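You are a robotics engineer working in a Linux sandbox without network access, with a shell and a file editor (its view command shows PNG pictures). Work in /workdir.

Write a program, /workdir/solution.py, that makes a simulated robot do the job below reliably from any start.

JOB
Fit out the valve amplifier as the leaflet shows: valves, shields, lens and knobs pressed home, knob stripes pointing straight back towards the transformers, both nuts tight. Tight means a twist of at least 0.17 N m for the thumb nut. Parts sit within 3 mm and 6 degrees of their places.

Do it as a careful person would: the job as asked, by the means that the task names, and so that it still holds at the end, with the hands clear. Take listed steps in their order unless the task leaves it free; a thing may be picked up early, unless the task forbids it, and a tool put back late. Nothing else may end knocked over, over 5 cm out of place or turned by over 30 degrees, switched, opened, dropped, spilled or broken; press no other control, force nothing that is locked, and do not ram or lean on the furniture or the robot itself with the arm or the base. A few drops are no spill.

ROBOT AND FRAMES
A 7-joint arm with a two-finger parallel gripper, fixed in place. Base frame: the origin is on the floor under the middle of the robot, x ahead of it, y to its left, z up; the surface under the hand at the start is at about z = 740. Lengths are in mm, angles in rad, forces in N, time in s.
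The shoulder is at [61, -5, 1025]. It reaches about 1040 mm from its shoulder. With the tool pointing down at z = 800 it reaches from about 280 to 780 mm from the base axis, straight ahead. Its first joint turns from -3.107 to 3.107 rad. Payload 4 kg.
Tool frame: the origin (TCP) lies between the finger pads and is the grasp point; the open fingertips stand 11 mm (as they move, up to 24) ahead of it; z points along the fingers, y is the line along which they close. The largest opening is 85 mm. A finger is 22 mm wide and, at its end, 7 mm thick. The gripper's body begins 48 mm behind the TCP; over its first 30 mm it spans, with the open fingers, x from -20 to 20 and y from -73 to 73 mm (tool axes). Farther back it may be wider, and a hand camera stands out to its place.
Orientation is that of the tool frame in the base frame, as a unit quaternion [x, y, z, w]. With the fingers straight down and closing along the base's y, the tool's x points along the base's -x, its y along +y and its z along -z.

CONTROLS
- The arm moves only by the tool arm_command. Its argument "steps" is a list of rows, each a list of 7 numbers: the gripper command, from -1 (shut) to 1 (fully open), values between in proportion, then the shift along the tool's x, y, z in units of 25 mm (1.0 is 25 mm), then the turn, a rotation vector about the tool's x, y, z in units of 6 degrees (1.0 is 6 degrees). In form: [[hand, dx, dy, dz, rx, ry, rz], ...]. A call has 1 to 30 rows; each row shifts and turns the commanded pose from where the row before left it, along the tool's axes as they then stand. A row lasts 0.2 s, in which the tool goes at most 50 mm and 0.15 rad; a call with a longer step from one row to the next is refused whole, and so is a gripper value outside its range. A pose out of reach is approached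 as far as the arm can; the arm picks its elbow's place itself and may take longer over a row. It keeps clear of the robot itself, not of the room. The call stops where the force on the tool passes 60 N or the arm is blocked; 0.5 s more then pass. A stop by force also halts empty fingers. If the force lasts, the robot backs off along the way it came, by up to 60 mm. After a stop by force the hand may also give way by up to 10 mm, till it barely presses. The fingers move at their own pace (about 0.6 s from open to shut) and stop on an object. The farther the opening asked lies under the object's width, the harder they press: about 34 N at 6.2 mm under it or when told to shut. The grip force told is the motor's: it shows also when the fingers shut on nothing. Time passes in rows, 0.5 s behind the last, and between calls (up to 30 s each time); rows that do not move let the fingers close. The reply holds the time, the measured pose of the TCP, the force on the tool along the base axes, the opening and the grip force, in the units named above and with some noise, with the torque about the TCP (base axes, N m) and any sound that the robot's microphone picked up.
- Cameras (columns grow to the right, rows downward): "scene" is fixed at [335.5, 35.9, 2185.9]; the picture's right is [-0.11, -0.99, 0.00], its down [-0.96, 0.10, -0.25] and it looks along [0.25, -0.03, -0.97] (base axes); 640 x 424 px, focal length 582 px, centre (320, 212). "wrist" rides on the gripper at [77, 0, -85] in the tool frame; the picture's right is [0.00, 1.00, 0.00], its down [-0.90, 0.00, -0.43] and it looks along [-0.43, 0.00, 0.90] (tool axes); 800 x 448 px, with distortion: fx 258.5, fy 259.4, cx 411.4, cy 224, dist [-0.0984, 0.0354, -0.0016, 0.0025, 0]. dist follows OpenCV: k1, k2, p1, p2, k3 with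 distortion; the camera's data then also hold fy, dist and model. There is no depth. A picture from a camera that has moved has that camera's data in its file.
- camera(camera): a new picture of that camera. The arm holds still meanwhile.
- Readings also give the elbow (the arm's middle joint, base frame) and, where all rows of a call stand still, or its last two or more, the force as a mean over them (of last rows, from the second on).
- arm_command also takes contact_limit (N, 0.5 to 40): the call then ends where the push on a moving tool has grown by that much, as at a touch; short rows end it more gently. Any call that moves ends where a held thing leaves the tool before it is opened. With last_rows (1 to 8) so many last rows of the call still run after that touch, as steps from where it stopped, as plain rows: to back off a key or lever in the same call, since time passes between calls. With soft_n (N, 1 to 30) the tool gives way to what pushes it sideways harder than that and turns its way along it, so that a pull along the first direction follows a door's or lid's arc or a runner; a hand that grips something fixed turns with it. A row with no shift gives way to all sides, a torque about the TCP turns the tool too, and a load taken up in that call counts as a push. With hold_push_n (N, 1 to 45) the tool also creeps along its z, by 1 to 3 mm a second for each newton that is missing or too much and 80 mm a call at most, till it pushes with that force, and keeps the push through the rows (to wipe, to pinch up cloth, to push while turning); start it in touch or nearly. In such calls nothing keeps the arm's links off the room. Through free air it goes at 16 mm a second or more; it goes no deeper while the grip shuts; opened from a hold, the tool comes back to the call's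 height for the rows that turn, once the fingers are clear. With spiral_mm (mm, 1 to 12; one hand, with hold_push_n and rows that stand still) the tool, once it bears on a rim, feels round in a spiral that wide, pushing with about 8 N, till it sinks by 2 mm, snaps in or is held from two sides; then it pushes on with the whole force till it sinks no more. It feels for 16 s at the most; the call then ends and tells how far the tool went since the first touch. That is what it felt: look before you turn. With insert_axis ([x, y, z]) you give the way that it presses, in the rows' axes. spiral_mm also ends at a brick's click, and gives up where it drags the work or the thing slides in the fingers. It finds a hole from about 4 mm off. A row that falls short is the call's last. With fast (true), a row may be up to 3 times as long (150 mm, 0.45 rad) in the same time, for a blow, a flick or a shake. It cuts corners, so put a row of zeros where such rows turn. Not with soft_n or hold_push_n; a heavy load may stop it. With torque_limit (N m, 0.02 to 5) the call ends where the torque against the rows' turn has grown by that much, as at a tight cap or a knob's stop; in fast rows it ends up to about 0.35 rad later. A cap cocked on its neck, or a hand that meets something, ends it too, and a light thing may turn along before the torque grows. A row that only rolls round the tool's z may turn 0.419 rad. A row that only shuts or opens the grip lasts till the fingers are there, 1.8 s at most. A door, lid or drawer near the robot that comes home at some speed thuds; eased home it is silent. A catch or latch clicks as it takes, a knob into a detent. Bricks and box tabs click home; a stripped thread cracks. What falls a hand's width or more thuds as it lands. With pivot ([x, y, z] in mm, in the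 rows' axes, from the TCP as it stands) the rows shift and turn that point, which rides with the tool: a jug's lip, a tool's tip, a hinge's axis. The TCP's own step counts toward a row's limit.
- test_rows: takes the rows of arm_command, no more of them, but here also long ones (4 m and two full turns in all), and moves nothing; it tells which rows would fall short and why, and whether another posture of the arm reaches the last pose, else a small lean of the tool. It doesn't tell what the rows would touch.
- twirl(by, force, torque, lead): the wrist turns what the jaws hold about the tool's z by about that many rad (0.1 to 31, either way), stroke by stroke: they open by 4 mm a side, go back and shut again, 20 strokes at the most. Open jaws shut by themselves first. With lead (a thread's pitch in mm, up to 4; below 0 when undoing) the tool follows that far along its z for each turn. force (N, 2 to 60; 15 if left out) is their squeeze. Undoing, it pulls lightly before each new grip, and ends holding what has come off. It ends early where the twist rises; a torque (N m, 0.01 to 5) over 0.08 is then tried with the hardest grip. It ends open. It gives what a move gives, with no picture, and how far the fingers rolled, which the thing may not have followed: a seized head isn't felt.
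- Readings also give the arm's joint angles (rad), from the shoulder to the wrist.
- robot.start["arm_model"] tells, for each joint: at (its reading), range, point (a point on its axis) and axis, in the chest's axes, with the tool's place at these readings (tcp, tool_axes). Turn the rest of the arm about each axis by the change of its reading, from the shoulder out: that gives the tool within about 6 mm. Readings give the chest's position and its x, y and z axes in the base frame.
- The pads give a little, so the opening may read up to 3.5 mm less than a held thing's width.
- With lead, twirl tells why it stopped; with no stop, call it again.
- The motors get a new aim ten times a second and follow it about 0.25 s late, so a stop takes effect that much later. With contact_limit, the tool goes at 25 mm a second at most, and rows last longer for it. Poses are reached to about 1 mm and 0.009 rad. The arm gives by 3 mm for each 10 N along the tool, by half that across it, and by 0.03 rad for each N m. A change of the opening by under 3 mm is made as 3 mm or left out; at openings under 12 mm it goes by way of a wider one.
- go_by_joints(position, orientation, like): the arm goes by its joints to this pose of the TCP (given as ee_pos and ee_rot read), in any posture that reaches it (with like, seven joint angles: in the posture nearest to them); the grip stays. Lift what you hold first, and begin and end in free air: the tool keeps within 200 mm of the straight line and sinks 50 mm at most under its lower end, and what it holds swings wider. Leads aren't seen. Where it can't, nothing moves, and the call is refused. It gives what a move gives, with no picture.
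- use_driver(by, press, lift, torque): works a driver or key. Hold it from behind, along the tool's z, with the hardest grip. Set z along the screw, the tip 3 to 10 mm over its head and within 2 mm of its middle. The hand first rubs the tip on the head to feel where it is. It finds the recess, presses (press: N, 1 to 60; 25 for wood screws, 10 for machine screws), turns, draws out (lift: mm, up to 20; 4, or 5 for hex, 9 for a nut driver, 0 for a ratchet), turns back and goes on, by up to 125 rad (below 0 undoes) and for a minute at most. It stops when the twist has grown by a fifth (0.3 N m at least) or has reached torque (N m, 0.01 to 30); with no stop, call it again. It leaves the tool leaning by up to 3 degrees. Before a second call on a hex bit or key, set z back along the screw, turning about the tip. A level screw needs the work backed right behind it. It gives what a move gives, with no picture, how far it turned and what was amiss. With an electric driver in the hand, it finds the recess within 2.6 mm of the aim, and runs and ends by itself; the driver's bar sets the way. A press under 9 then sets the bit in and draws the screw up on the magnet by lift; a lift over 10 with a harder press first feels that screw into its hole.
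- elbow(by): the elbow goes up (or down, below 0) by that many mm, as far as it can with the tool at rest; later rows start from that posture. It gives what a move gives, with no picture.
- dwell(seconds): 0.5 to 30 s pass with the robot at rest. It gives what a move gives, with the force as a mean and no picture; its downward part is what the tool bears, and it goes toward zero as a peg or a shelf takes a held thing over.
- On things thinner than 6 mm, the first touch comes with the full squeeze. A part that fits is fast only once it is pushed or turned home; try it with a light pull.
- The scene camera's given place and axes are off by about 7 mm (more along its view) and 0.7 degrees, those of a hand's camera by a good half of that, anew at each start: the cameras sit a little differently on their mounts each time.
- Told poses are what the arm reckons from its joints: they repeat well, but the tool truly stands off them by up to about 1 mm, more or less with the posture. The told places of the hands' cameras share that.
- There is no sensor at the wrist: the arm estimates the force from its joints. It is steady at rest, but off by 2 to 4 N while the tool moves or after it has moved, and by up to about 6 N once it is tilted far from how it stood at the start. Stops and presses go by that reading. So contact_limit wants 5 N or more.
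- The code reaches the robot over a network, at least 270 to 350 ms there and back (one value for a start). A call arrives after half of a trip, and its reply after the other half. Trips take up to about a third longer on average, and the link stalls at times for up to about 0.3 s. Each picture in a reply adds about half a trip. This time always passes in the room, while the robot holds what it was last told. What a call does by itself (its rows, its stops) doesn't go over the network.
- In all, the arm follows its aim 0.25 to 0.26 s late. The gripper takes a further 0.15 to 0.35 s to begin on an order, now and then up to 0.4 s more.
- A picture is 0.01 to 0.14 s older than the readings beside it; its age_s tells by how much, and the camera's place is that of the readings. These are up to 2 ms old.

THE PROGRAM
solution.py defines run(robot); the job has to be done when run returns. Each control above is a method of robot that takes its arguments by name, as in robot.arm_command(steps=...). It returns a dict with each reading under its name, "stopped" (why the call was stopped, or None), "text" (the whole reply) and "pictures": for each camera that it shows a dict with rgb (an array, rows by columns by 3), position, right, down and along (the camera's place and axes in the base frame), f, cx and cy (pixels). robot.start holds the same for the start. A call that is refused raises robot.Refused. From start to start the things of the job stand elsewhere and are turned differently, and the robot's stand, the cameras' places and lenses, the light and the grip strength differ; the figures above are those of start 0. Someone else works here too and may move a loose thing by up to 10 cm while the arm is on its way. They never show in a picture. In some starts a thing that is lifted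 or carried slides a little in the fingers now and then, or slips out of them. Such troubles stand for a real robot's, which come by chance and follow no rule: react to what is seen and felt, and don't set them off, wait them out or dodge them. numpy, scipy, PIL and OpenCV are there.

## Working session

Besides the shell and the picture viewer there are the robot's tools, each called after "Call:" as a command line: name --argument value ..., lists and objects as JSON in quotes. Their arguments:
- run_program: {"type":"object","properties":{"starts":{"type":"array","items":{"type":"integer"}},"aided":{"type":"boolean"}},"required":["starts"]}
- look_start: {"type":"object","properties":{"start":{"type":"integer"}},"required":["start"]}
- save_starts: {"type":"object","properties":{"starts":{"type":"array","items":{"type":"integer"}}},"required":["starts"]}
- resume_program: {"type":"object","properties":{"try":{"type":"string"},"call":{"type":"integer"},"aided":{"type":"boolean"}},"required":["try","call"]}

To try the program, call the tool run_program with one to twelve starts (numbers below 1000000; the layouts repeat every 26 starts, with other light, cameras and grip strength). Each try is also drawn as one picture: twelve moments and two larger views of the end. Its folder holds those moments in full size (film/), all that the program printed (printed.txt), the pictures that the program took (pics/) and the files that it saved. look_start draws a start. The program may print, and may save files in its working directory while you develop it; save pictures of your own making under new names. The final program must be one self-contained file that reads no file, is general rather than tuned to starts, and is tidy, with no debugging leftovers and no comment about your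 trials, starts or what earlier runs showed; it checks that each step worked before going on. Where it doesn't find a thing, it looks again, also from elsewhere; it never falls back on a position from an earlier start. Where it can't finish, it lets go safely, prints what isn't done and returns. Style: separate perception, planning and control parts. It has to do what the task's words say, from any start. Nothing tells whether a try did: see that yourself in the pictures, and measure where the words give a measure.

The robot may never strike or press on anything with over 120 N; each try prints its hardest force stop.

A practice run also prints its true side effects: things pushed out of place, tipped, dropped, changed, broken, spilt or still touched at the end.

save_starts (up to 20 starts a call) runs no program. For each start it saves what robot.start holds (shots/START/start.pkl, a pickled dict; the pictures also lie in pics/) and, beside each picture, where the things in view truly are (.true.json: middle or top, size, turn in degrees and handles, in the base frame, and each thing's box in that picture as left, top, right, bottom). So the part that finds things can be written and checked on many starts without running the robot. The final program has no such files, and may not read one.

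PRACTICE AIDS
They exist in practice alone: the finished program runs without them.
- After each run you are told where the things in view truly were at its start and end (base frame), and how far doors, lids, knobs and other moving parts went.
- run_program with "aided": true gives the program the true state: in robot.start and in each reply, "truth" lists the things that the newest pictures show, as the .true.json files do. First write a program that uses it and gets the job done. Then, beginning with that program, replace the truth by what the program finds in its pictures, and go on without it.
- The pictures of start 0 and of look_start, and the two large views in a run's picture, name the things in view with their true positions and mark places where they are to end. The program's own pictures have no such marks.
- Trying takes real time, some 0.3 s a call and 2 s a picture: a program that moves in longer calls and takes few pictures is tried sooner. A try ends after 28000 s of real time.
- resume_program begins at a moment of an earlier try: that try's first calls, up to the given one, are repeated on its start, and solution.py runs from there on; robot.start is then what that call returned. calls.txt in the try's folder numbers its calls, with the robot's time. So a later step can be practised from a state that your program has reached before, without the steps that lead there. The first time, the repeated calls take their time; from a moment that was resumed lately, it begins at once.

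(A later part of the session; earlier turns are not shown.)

View /workdir/tmp/a.png

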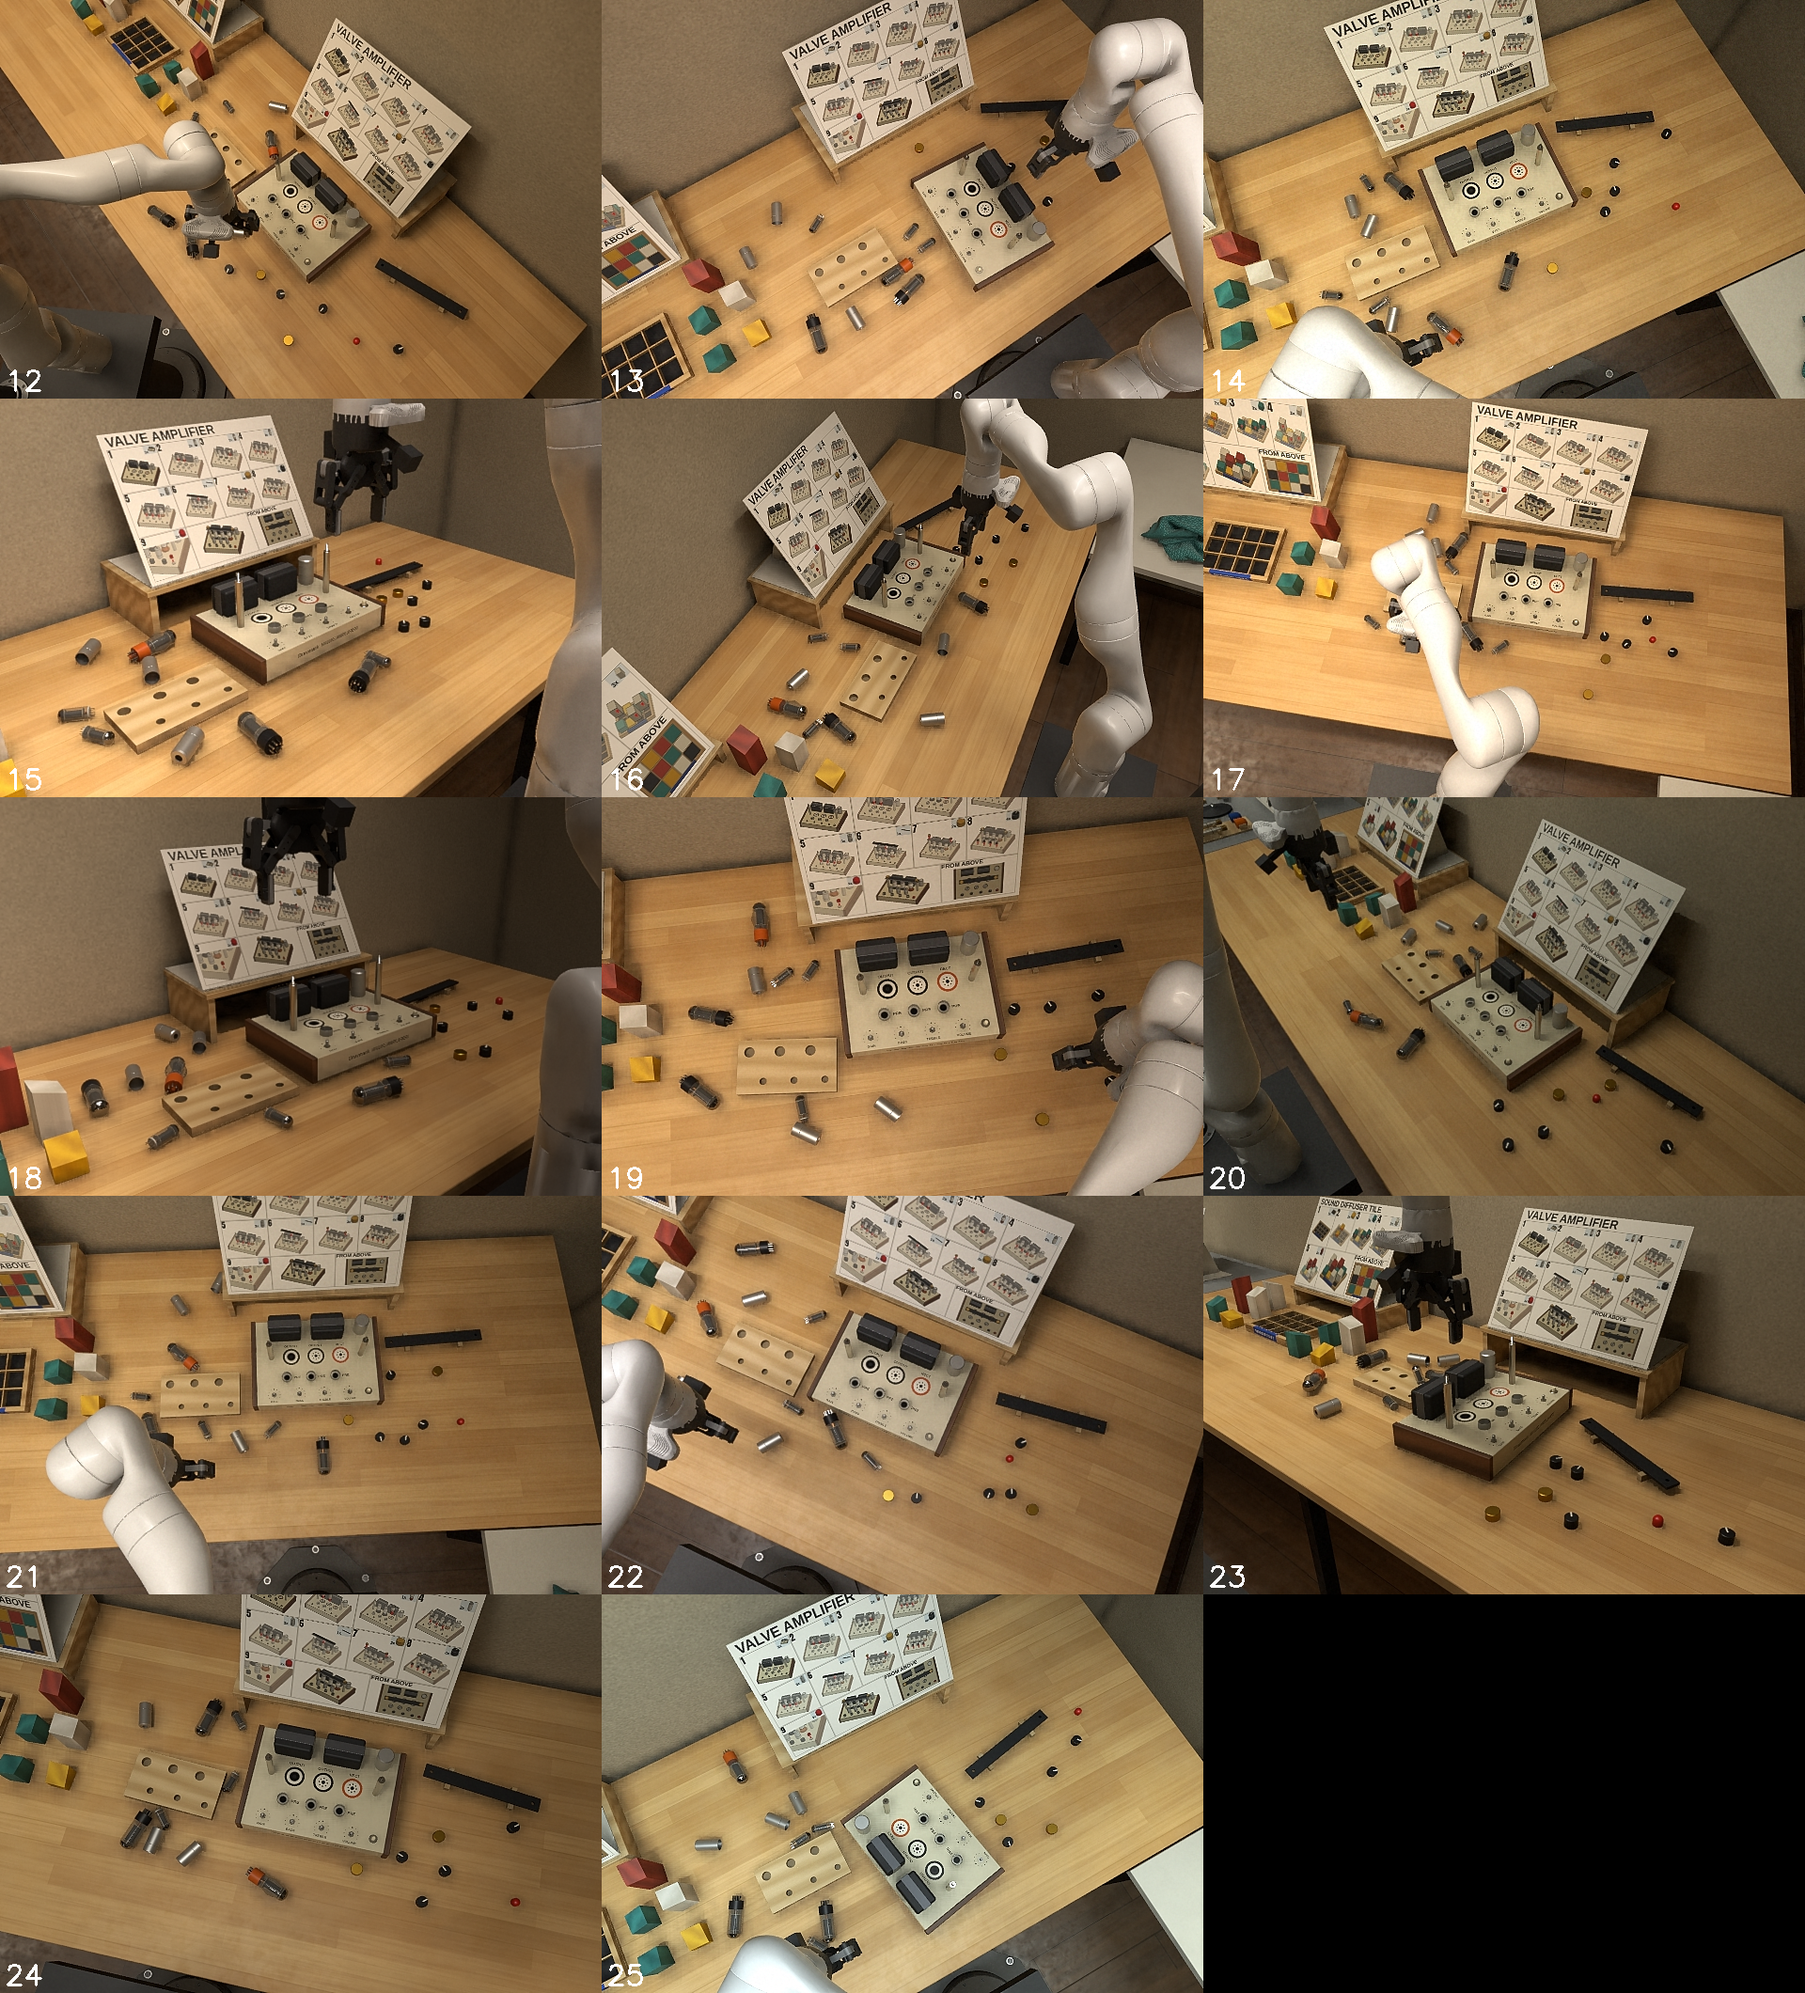

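```bash
cd /workdir; mkdir -p dev; cat > dev/base0.py <<'EOF'
import numpy as np, cv2, pickle, math, time
from scipy.spatial.transform import Rotation as Rot

def unit(v):
    v=np.asarray(v,float); return v/np.linalg.norm(v)
def frame(z, x):
    z=unit(z); x=unit(np.asarray(x,float)-np.dot(x,z)*z); return np.column_stack([x,np.cross(z,x),z])
def Rz(a): return Rot.from_euler('z',a,degrees=True).as_matrix()
def down(yaw=0, pitch=0):
    """tool down; camera behind; yaw about base z; pitch tips the fingers away from the camera side"""
    return Rz(yaw)@Rot.from_euler('y',-pitch,degrees=True).as_matrix()@np.diag([-1.,1,-1])
CAM_P=np.array([77.,0,-85]); CAM_A=unit([-0.43,0,0.9027])
class Arm:
    def __init__(s,robot):
        s.r=robot; s.g=1.0; s.take(robot.start); s.n=0; s.log=[]
    def take(s,r):
        s.last=r; s.p=np.array(r['ee_pos'],float); s.R=Rot.from_quat(r['ee_rot']).as_matrix(); s.q=np.array(r['joint angles']); return r
    def rows(s,p,R,step=45,turn=0.14,p0=None,R0=None):
        p0=s.p if p0 is None else p0; R0=s.R if R0 is None else R0
        rv=Rot.from_matrix(R0.T@R).as_rotvec(); d=np.asarray(p,float)-p0
        n=max(1,int(math.ceil(max(np.linalg.norm(d)/step,np.linalg.norm(rv)/turn))))
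        out=[]
        for i in range(n):
            Ri=R0@Rot.from_rotvec(rv*i/n).as_matrix()
            out.append([s.g]+list(Ri.T@d/n/25)+list(np.degrees(rv/n)/6))
        return out
    def move(s,p,R=None,step=45,turn=0.14,**kw):
        R=s.R if R is None else R
        rows=s.rows(p,R,step,turn)
        for i in range(0,len(rows),30):
            r=s.take(s.r.arm_command(steps=rows[i:i+30],**kw))
            if r['stopped']: print('stopped',r['stopped']); break
        return r
    def grip(s,g,n=1):
        s.g=g; return s.take(s.r.arm_command(steps=[[g,0,0,0,0,0,0]]*n))
    def look(s,name,cam='wrist'):
        r=s.take(s.r.camera(camera=cam)); pic=r['pictures'][cam]
        pickle.dump(dict(pic=pic,p=s.p,R=s.R,q=s.q,truth=r.get('truth'),gap=r['finger_gap']),open(f'{name}.pkl','wb'))
        cv2.imwrite(f'v_{name}.png',pic['rgb'][:,:,::-1]); return pic
    def view(s,target,dist,R):
        return np.asarray(target,float)-R@(CAM_P+CAM_A*dist)
EOF
cat > dev/e1.py <<'EOF'
def run(robot):
    a=Arm(robot)
    print(robot.start.get('truth'))
    r=a.move(a.p+[0,0,20]); print(r['text']); print(r.keys(), r.get('pictures',{}).keys())
    r=a.grip(-1); print(r['text'])
    # leaflet
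    for i,(y,z) in enumerate([(80,1060),(-140,1060),(80,960),(-140,960)]):
        R=down(-6,45)
        r=a.move([760,y,z],R); print(r['text'])
        a.look(f'leaf{i}')
    a.move([650,0,1060],down(-6,0))
    a.grip(1)
    R=down(-6,-25.5)
    a.move([650,0,950],down(-6,0)); a.look('amp0')
    a.move([700,0,900],down(-6,0)); a.look('amp1')
    a.move([660,0,850],down(-6,0)); a.look('amp2')
    a.move([600,0,850],down(-6,0)); a.look('amp3')
    a.move([560,130,850],down(0,0)); a.move([552,140,800],down(0,0)); a.look('rect')
    a.move([538,308,800],down(0,0)); a.look('small')
    a.move([650,250,830],down(0,0)); a.look('block')
    a.move([600,100,950],down(0,0));a.move([570,-250,950],down(0,0));a.move([570,-250,790],down(0,0)); a.look('knob')
    a.move([570,-340,790],down(0,0)); a.look('lens')
    a.move([720,-320,820],down(0,0)); a.look('guard')
    print(a.last['text'])
    print(a.last.get('truth'))
EOF
cat dev/base0.py dev/e1.py > solution.py
```

```text
(no output)
```

Call:
run_program --starts '[0]' --aided true

```text
start 0: the program crashed; ended at 6 s after 4 calls; force stops 0; side effects: none; picture: runs/004_start0/film.png
truly, at the start (base frame, mm): valve amplifier middle [737.0, -1.0, 821.0], turned -96.0 degrees; valve guard middle [751.0, -320.0, 757.0], turned -96.0 degrees; small valve middle [708.0, 435.0, 750.0], turned -129.0 degrees; small valve middle [538.0, 308.0, 750.0], turned 1.0 degrees; small valve middle [836.0, 214.0, 750.0], turned -26.0 degrees; output valve middle [857.0, 304.0, 755.0], turned 104.0 degrees; output valve middle [515.0, 201.0, 755.0], turned 75.0 degrees; rectifier valve middle [552.0, 123.0, 758.0], turned -41.0 degrees; valve shield middle [767.0, 369.0, 754.0], turned 29.0 degrees; valve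 shield middle [965.0, 306.0, 754.0], turned 34.0 degrees; valve shield middle [535.0, 13.0, 754.0], turned -174.0 degrees; amplifier knob middle [688.0, -269.0, 748.0], turned -102.0 degrees; amplifier knob middle [594.0, -250.0, 748.0], turned -140.0 degrees; amplifier knob middle [544.0, -243.0, 748.0], turned -112.0 degrees; amplifier knob middle [680.0, -461.0, 748.0], turned 164.0 degrees; lamp lens middle [593.0, -364.0, 748.0], turned -134.0 degrees
truly, at the end (base frame, mm): valve amplifier middle [737.0, -1.0, 821.0], turned -96.0 degrees; valve guard middle [751.0, -320.0, 757.0], turned -96.0 degrees; small valve middle [708.0, 435.0, 750.0], turned -129.0 degrees; small valve middle [538.0, 308.0, 750.0], turned 1.0 degrees; small valve middle [836.0, 214.0, 750.0], turned -26.0 degrees; output valve middle [857.0, 304.0, 755.0], turned 104.0 degrees; rectifier valve middle [552.0, 123.0, 758.0], turned -41.0 degrees; valve shield middle [767.0, 369.0, 754.0], turned 29.0 degrees; valve shield middle [965.0, 306.0, 754.0], turned 34.0 degrees; valve shield middle [535.0, 13.0, 754.0], turned -174.0 degrees; amplifier knob middle [688.0, -269.0, 748.0], turned -102.0 degrees; amplifier knob middle [594.0, -250.0, 748.0], turned -140.0 degrees; amplifier knob middle [544.0, -243.0, 748.0], turned -112.0 degrees; amplifier knob middle [680.0, -461.0, 748.0], turned 164.0 degrees; lamp lens middle [593.0, -364.0, 748.0], turned -134.0 degrees; thumb nut middle [529.0, -40.0, 747.0], turned -53.0 degrees
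: 'amplifier knob', 'centre': [680.0, -461.0, 748.0], 'size': [23.0, 23.0, 17.0], 'yaw': 164.0, 'tilt': 0, 'foot_top_z': [740.0, 757.0]}, {'name': 'lamp lens', 'centre': [593.0, -364.0, 748.0], 'size': [17.0, 17.0, 16.0], 'yaw': -134.0, 'tilt': 0, 'foot_top_z': [740.0, 756.0]}]
time_s: 0.9
ee_pos: [507.9, -56.9, 1086.3]
ee_rot: [0.0, 1.0, 0.0, 0.0]
wrist_force: [0.9, -1.4, -0.9]
torque: [0.06, 0.09, -0.02]
finger_gap: 85.3
grasp_force: 0.0
joint angles: [0.244, 0.354, 0.56, 1.337, -0.185, 1.503, -2.841]
elbow: [206.0, 30.0, 1417.9]
joints allow a turn about the tool's z of: [0.873, -6.283]
chest position: [-0.2, -0.0, 1024.8]
chest axes: [[1.0, 0.0, 0.0], [0.0, 1.0, 0.0], [0.0, 0.0, 1.0]]
dict_keys(['stopped', 'text', 'time_s', 'ee_pos', 'ee_rot', 'wrist_force', 'torque', 'finger_gap', 'grasp_force', 'joint angles', 'elbow', "joints allow a turn about the tool's z of", 'chest position', 'chest axes', 'truth', 'pictures']) dict_keys([])
time_s: 2.7
ee_pos: [507.9, -56.8, 1085.9]
ee_rot: [0.0, 1.0, 0.0, 0.0]
wrist_force: [0.7, -1.4, -0.8]
mean force: [0.72, -1.41, -0.83]
torque: [0.05, 0.08, -0.01]
finger_gap: 0.0
grasp_force: 26.1
joint angles: [0.244, 0.354, 0.56, 1.337, -0.187, 1.503, -2.841]
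elbow: [206.0, 30.0, 1417.9]
joints allow a turn about the tool's z of: [0.873, -6.283]
chest position: [-0.2, -0.0, 1024.8]
chest axes: [[1.0, 0.0, 0.0], [0.0, 1.0, 0.0], [0.0, 0.0, 1.0]]
time_s: 4.9
ee_pos: [759.9, 79.4, 1060.0]
ee_rot: [0.049, 0.924, -0.02, 0.38]
wrist_force: [-0.2, 0.4, 1.8]
torque: [-0.32, 0.27, 0.17]
finger_gap: 0.0
grasp_force: 25.0
joint angles: [0.766, 0.63, 0.963, 1.468, -0.702, 0.548, -2.896]
elbow: [247.0, 168.9, 1362.1]
joints allow a turn about the tool's z of: [0.349, -6.283]
chest position: [-0.2, -0.1, 1024.8]
chest axes: [[1.0, 0.0, 0.0], [0.0, 1.0, 0.0001], [0.0, -0.0001, 1.0]]
Traceback (most recent call last):
  File "solution.py", line 51, in run
    a.look(f'leaf{i}')
    ~~~~~~^^^^^^^^^^^^
  File "solution.py", line 37, in look
    r=s.take(s.r.camera(camera=cam)); pic=r['pictures'][cam]
  File "solution.py", line 17, in take
    s.last=r; s.p=np.array(r['ee_pos'],float); s.R=Rot.from_quat(r['ee_rot']).as_matrix(); s.q=np.array(r['joint angles']); return r
                           ~^^^^^^^^^^
KeyError: 'ee_pos'
```

```bash
cd /workdir; sed -i "s/r=s.take(s.r.camera(camera=cam)); pic/r=s.r.camera(camera=cam); pic/; s/gap=r\['finger_gap'\]/gap=s.last['finger_gap']/" dev/base0.py; sed -i "s/    print(robot.start.get('truth'))//; s/; print(r\['text'\])//g; s/    print(a.last.get('truth'))//" dev/e1.py; cat dev/base0.py dev/e1.py > solution.py; ls runs/004_start0 runs/004_start0/*; cat runs/004_start0/calls.txt
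```

```text
runs/004_start0/calls.txt
runs/004_start0/film.png
runs/004_start0/printed.txt
runs/004_start0/solution.py

runs/004_start0:
calls.txt
film
film.png
pics
printed.txt
solution.py

runs/004_start0/film:
00_0s.png
01_0s.png
02_0s.png
03_5s.png
04_5s.png
05_5s.png
06_5s.png
07_5s.png
08_5s.png
09_6s.png
10_6s.png
11_6s.png

runs/004_start0/pics:
000_scene.json
000_scene.png
000_wrist.json
000_wrist.png
004_wrist.json
004_wrist.png
1 0.9 s arm_command
2 2.7 s arm_command
3 4.9 s arm_command
4 5.3 s camera
```

Call:
run_program --starts '[0]' --aided true

```text
start 0: the program ran to its end; ended at 46 s after 35 calls; force stops 0; side effects: none; picture: runs/005_start0/film.png
truly, at the start (base frame, mm): valve amplifier middle [737.0, -1.0, 821.0], turned -96.0 degrees; valve guard middle [751.0, -320.0, 757.0], turned -96.0 degrees; small valve middle [708.0, 435.0, 750.0], turned -129.0 degrees; small valve middle [538.0, 308.0, 750.0], turned 1.0 degrees; small valve middle [836.0, 214.0, 750.0], turned -26.0 degrees; output valve middle [857.0, 304.0, 755.0], turned 104.0 degrees; output valve middle [515.0, 201.0, 755.0], turned 75.0 degrees; rectifier valve middle [552.0, 123.0, 758.0], turned -41.0 degrees; valve shield middle [767.0, 369.0, 754.0], turned 29.0 degrees; valve shield middle [965.0, 306.0, 754.0], turned 34.0 degrees; valve shield middle [535.0, 13.0, 754.0], turned -174.0 degrees; amplifier knob middle [688.0, -269.0, 748.0], turned -102.0 degrees; amplifier knob middle [594.0, -250.0, 748.0], turned -140.0 degrees; amplifier knob middle [544.0, -243.0, 748.0], turned -112.0 degrees; amplifier knob middle [680.0, -461.0, 748.0], turned 164.0 degrees; lamp lens middle [593.0, -364.0, 748.0], turned -134.0 degrees
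truly, at the end (base frame, mm): valve amplifier middle [737.0, -1.0, 821.0], turned -96.0 degrees; valve guard middle [751.0, -320.0, 757.0], turned -96.0 degrees; small valve middle [708.0, 435.0, 750.0], turned -129.0 degrees; small valve middle [538.0, 308.0, 750.0], turned 1.0 degrees; small valve middle [836.0, 214.0, 750.0], turned -26.0 degrees; output valve middle [857.0, 304.0, 755.0], turned 104.0 degrees; output valve middle [515.0, 201.0, 755.0], turned 75.0 degrees; rectifier valve middle [552.0, 123.0, 758.0], turned -41.0 degrees; valve shield middle [767.0, 369.0, 754.0], turned 29.0 degrees; valve shield middle [965.0, 306.0, 754.0], turned 34.0 degrees; valve shield middle [535.0, 13.0, 754.0], turned -174.0 degrees; amplifier knob middle [688.0, -269.0, 748.0], turned -102.0 degrees; amplifier knob middle [594.0, -250.0, 748.0], turned -140.0 degrees; amplifier knob middle [680.0, -461.0, 748.0], turned 164.0 degrees; lamp lens middle [593.0, -364.0, 748.0], turned -134.0 degrees; thumb nut middle [529.0, -40.0, 747.0], turned -53.0 degrees
dict_keys(['stopped', 'text', 'time_s', 'ee_pos', 'ee_rot', 'wrist_force', 'torque', 'finger_gap', 'grasp_force', 'joint angles', 'elbow', "joints allow a turn about the tool's z of", 'chest position', 'chest axes', 'truth', 'pictures']) dict_keys([])
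time_s: 45.7
ee_pos: [715.0, -319.0, 819.7]
ee_rot: [0.0, 1.0, 0.0, 0.002]
wrist_force: [-0.9, 0.4, -0.2]
torque: [-0.13, -0.15, 0.11]
finger_gap: 84.8
grasp_force: 0.0
joint angles: [-0.433, 1.403, 0.976, 0.042, -0.974, 1.712, -2.672]
elbow: [434.0, -181.9, 1088.9]
out of reach, approached as far as the arm can: row 4 (row 4: joint 4 at its end (1 is at the shoulder); short by 6.0 mm and 0.0 rad)
joints allow a turn about the tool's z of: [0.349, -5.585]
chest position: [-0.2, -0.0, 1024.8]
chest axes: [[1.0, 0.0, 0.0001], [0.0, 1.0, 0.0], [-0.0001, 0.0, 1.0]]
```

```bash
cd /workdir; ls runs/005_start0; python3 -c "
import cv2, numpy as np
ims=[cv2.imread(f'runs/005_start0/v_leaf{i}.png')[::-1,::-1] for i in range(4)]
cv2.imwrite('tmp/a.png', np.vstack([np.hstack(ims[:2]),np.hstack(ims[2:])]))
ims=[cv2.imread(f'runs/005_start0/v_amp{i}.png')[::-1,::-1] for i in range(4)]
cv2.imwrite('tmp/b.png', np.vstack([np.hstack(ims[:2]),np.hstack(ims[2:])]))
ims=[cv2.imread(f'runs/005_start0/v_{i}.png')[::-1,::-1] for i in 'rect small block knob lens guard'.split()]
cv2.imwrite('tmp/c.png', np.vstack([np.hstack(ims[:2]),np.hstack(ims[2:4]),np.hstack(ims[4:])]))
"
```

```text
amp0.pkl
amp1.pkl
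amp2.pkl
amp3.pkl
block.pkl
calls.txt
film
film.png
guard.pkl
knob.pkl
leaf0.pkl
leaf1.pkl
leaf2.pkl
leaf3.pkl
lens.pkl
pics
printed.txt
rect.pkl
small.pkl
solution.py
v_amp0.png
v_amp1.png
v_amp2.png
v_amp3.png
v_block.png
v_guard.png
v_knob.png
v_leaf0.png
v_leaf1.png
v_leaf2.png
v_leaf3.png
v_lens.png
v_rect.png
v_small.png
```

View /workdir/tmp/a.png

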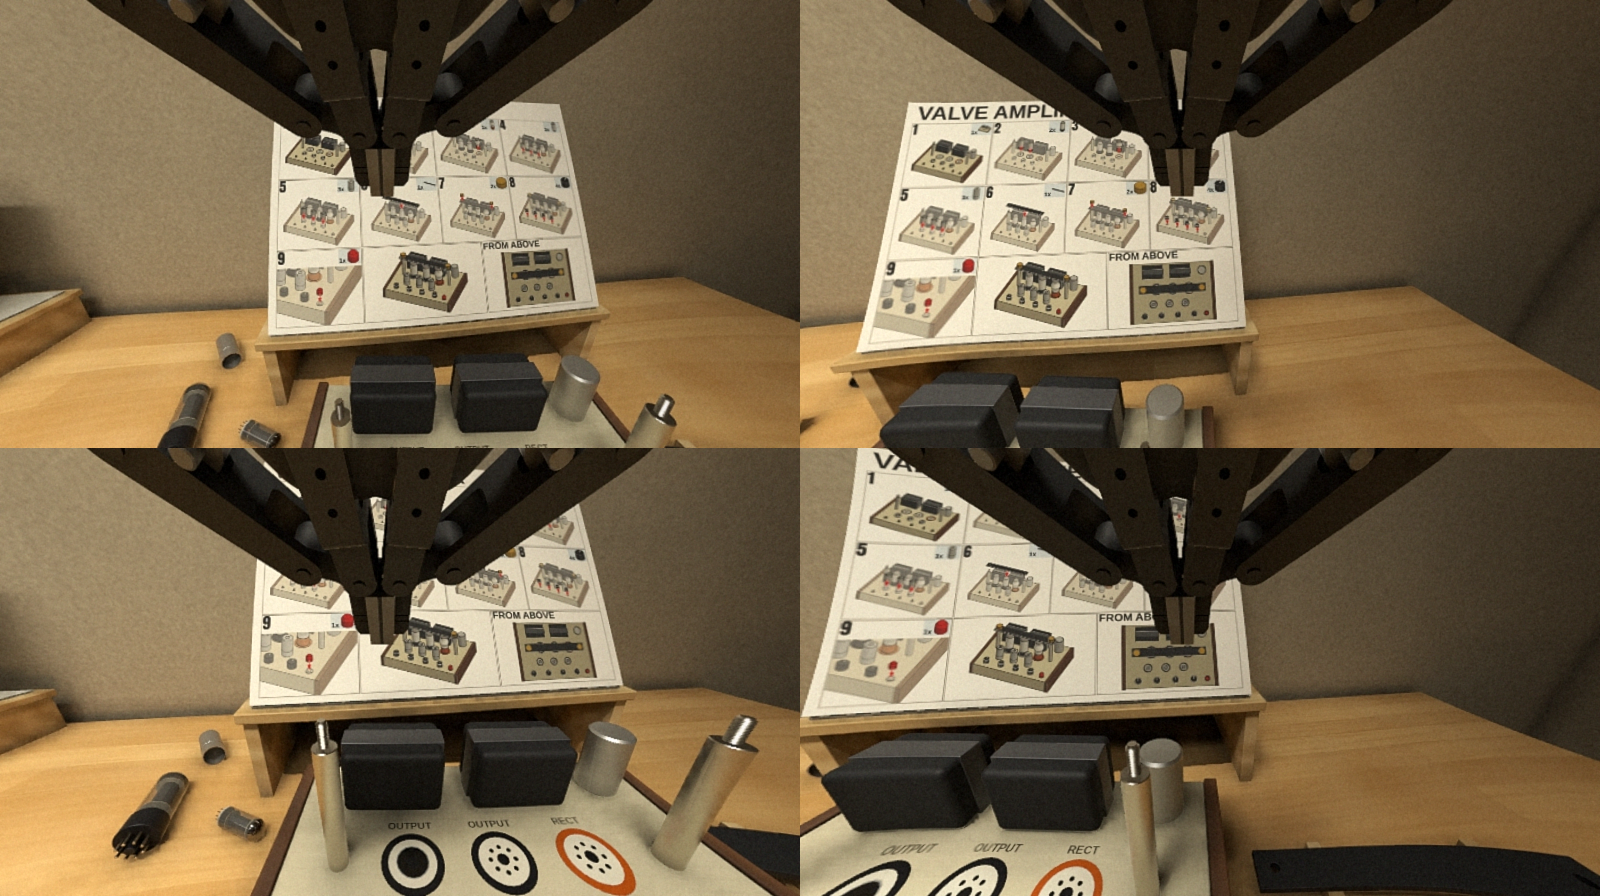

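View /workdir/tmp/b.png

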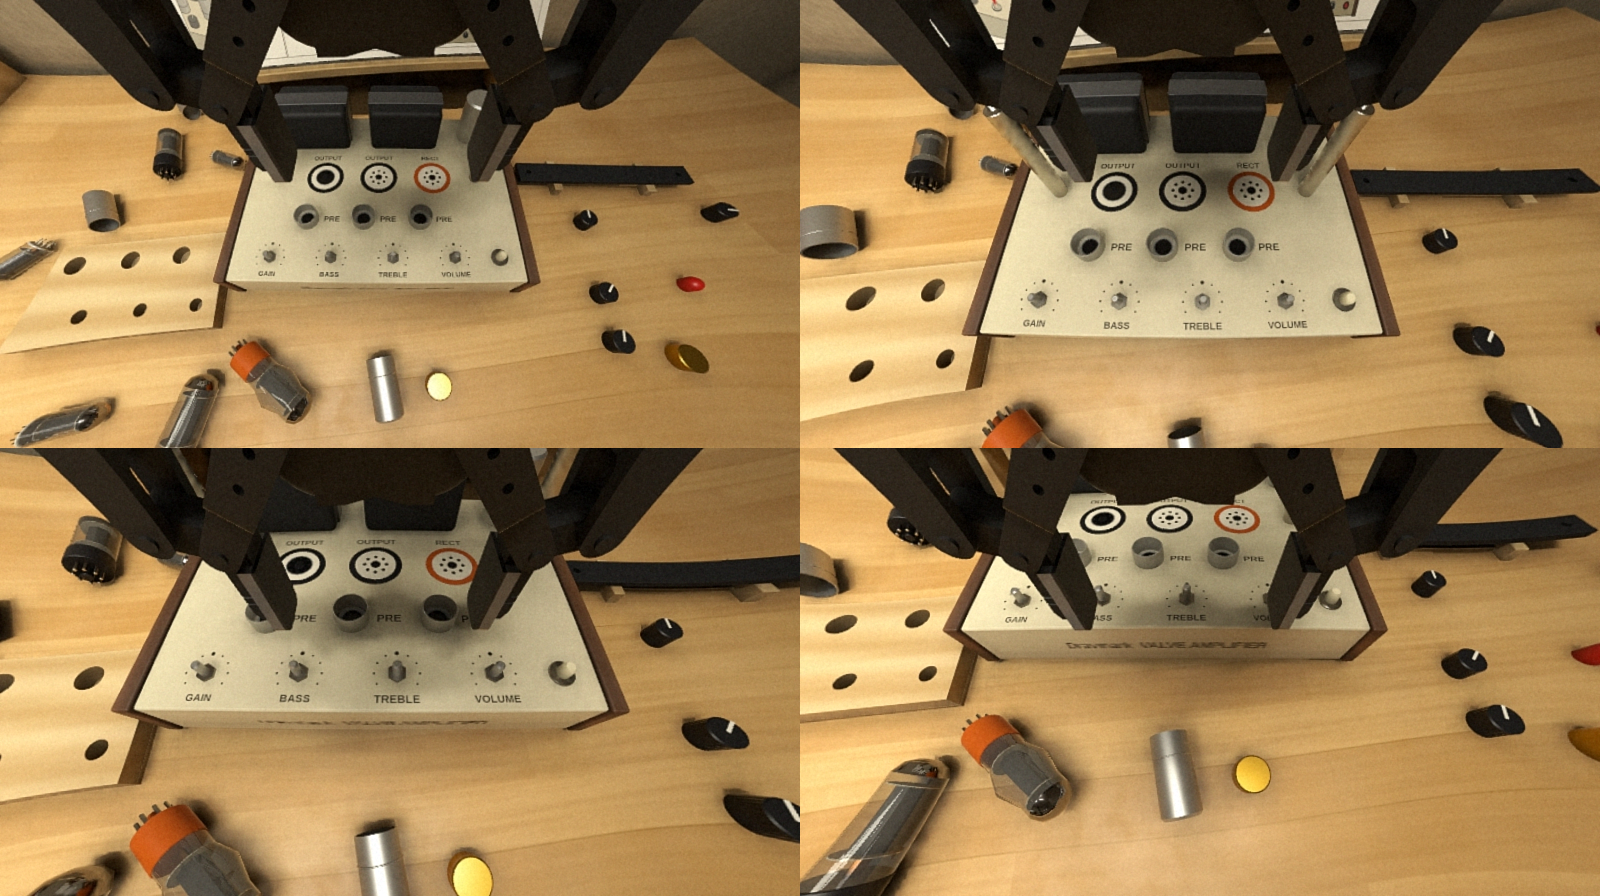

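View /workdir/tmp/c.png

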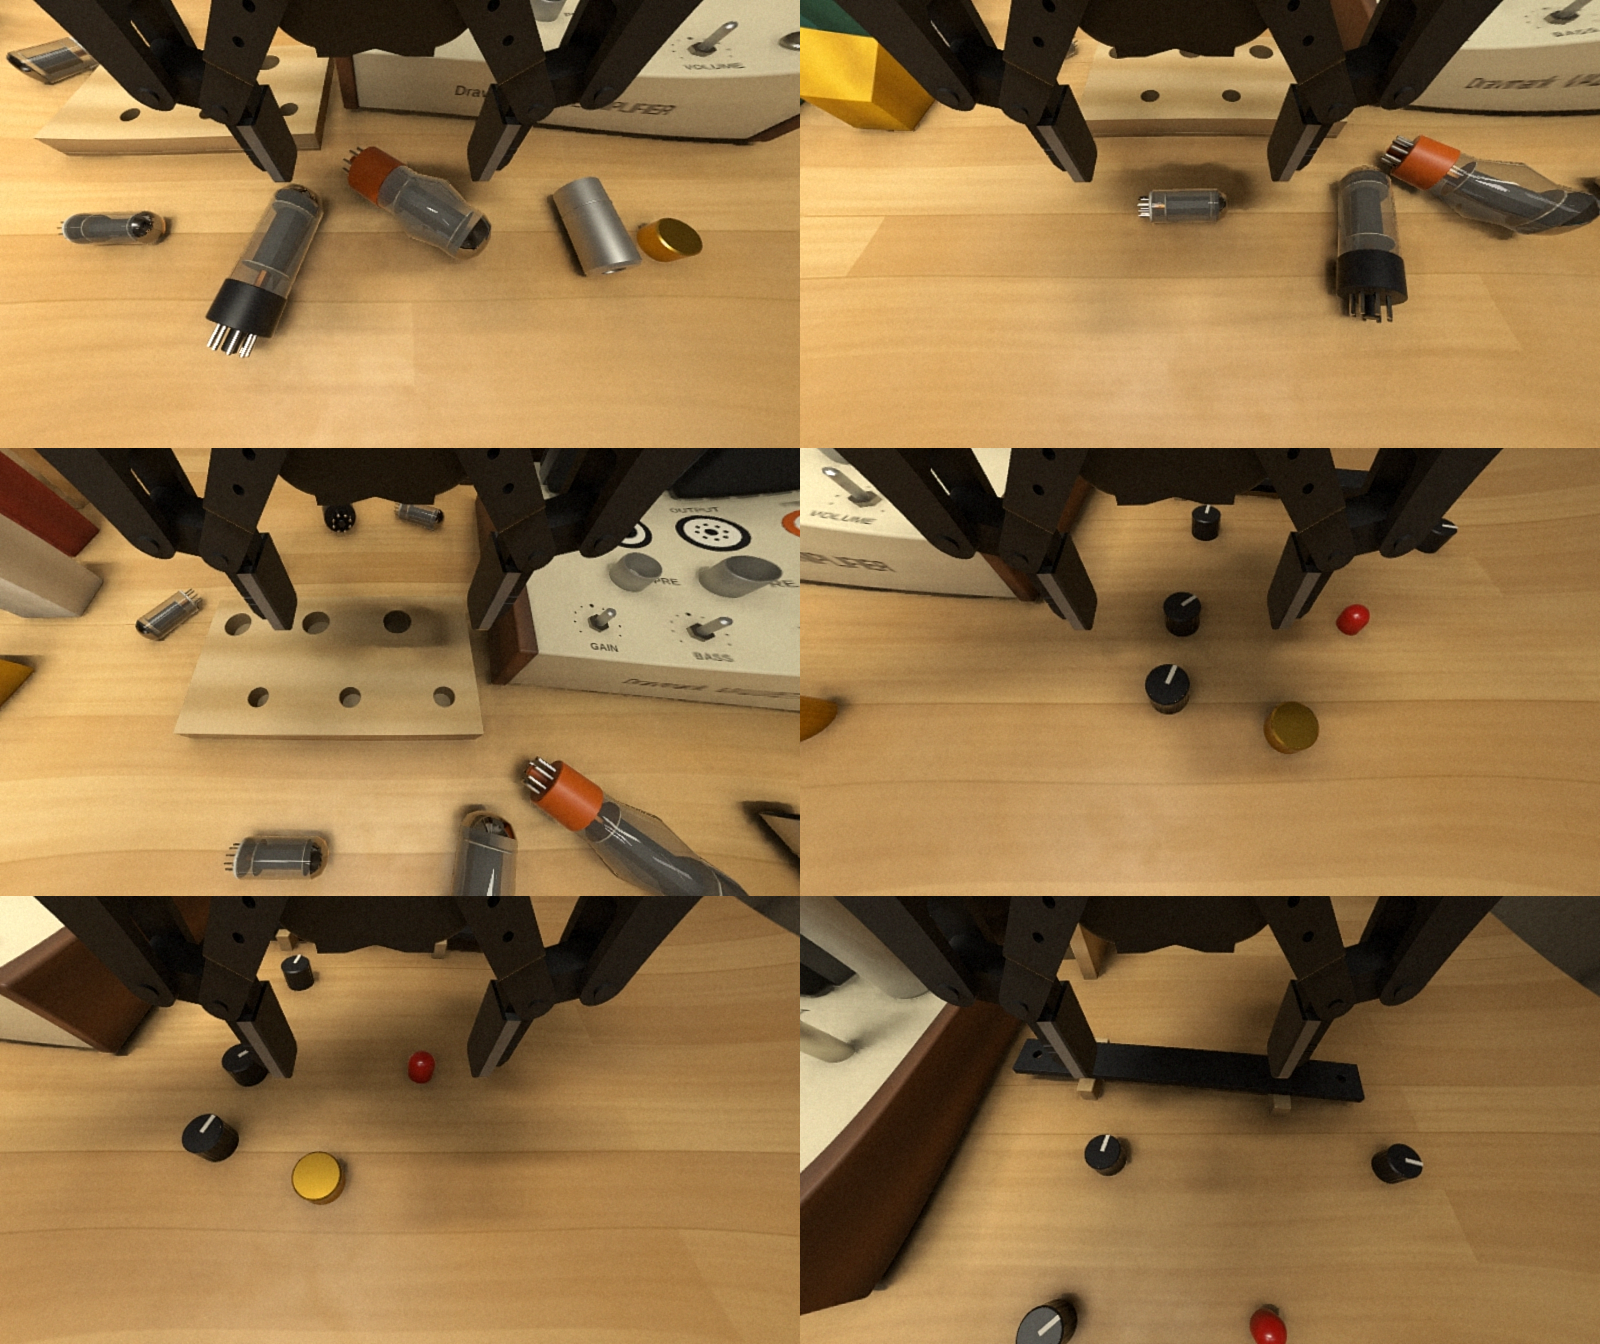

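```bash
cd /workdir; python3 -c "
import pickle, cv2, numpy as np, json
for s in range(26):
    T={}
    for c in ('scene','wrist'):
        for t in json.load(open(f'shots/{s}/pics/000_{c}.true.json'))['things']:
            T[(t['name'],tuple(t['centre']))]=t
    o=[]
    for t in T.values():
        x,y,z=t['centre']; a=np.arctan2(y,x); r=np.hypot(x,y)-60
        if r>725: o.append('%s %d'%(t['name'].split()[-1][:3] if 'small' not in t['name'] else 'sm',r))
        if t['name']=='thumb nut': nut=t
    print(s,o, sorted(set((t['name'][:3],t['tilt']) for t in T.values() if t['tilt'] not in (0,90))))
print(nut)
a=cv2.imread('runs/005_start0/v_amp2.png')[::-1,::-1]
b=cv2.imread('runs/005_start0/v_leaf2.png')[::-1,::-1]
cv2.imwrite('tmp/a.png', np.vstack([cv2.resize(a[70:270,180:600],None,fx=3.5,fy=3.5,interpolation=cv2.INTER_CUBIC),cv2.resize(b[248:448,360:780],None,fx=3.5,fy=3.5,interpolation=cv2.INTER_CUBIC)]))
"
```

```text
0 ['gua 756', 'sm 770', 'sm 802', 'val 849', 'shi 791', 'shi 952', 'kno 761'] [('out', 92), ('rec', 85)]
1 ['gua 844', 'sm 815', 'val 731', 'shi 816', 'kno 744', 'kno 738'] [('out', 92), ('rec', 85)]
2 ['gua 744', 'val 899', 'val 768', 'shi 765'] [('out', 92), ('rec', 85), ('sma', 25)]
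3 ['gua 822', 'sm 744', 'val 863', 'val 736', 'shi 772', 'kno 756', 'len 726'] [('out', 92), ('rec', 85)]
4 ['gua 816', 'val 823', 'shi 730', 'shi 900'] [('out', 92), ('rec', 85)]
5 ['gua 865', 'sm 811', 'val 796', 'kno 741', 'len 781'] [('out', 92), ('rec', 85)]
6 ['sm 768', 'shi 770'] [('out', 92), ('rec', 85)]
7 ['sm 791', 'val 777', 'shi 733'] [('out', 92), ('rec', 85)]
8 ['gua 886', 'sm 831', 'sm 741', 'val 800', 'val 805', 'kno 774'] [('out', 92), ('rec', 85)]
9 ['gua 765', 'val 848', 'shi 855', 'shi 825'] [('out', 92), ('rec', 85)]
10 ['gua 897', 'shi 774', 'shi 793', 'kno 788'] [('out', 92), ('rec', 85)]
11 ['gua 878', 'kno 740', 'kno 812', 'len 807'] [('out', 92), ('rec', 85)]
12 ['gua 799', 'sm 796', 'val 726', 'shi 857'] [('out', 92), ('rec', 85)]
13 ['shi 812', 'shi 813'] [('out', 92), ('rec', 85)]
14 ['gua 749', 'sm 810', 'val 749', 'shi 784', 'kno 738'] [('out', 92), ('rec', 85)]
15 ['gua 804', 'val 733', 'shi 815', 'kno 764', 'len 921'] [('out', 92), ('rec', 85)]
16 ['gua 918', 'kno 739', 'kno 756', 'kno 798', 'len 839'] [('out', 92), ('rec', 85)]
17 ['gua 772', 'val 730', 'shi 774', 'shi 725', 'shi 840'] [('out', 92), ('rec', 100)]
18 ['gua 772', 'shi 803', 'len 751'] [('out', 92), ('rec', 85)]
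19 ['gua 765', 'sm 807', 'sm 791', 'val 816', 'val 936', 'shi 825'] [('out', 92), ('rec', 85)]
20 ['gua 777', 'sm 727', 'shi 788', 'shi 856', 'kno 759'] [('out', 92), ('rec', 85)]
21 ['gua 786', 'sm 735', 'val 771', 'shi 942', 'shi 912'] [('out', 92), ('rec', 85)]
22 ['gua 807', 'val 875', 'shi 742'] [('out', 92), ('rec', 85)]
23 ['gua 761', 'val 828', 'val 767', 'shi 867', 'shi 847', 'kno 772'] [('out', 92), ('rec', 85), ('sma', 26)]
24 ['gua 865', 'kno 868', 'len 787'] [('out', 92), ('rec', 85)]
25 ['val 898', 'shi 813', 'len 789'] [('out', 92), ('rec', 85)]
{'name': 'thumb nut', 'centre': [585.0, -220.0, 747.0], 'size': [25.0, 25.0, 14.0], 'yaw': -87.0, 'tilt': 0, 'foot_top_z': [740.0, 754.0], 'box': [261, 185, 282, 204]}
```

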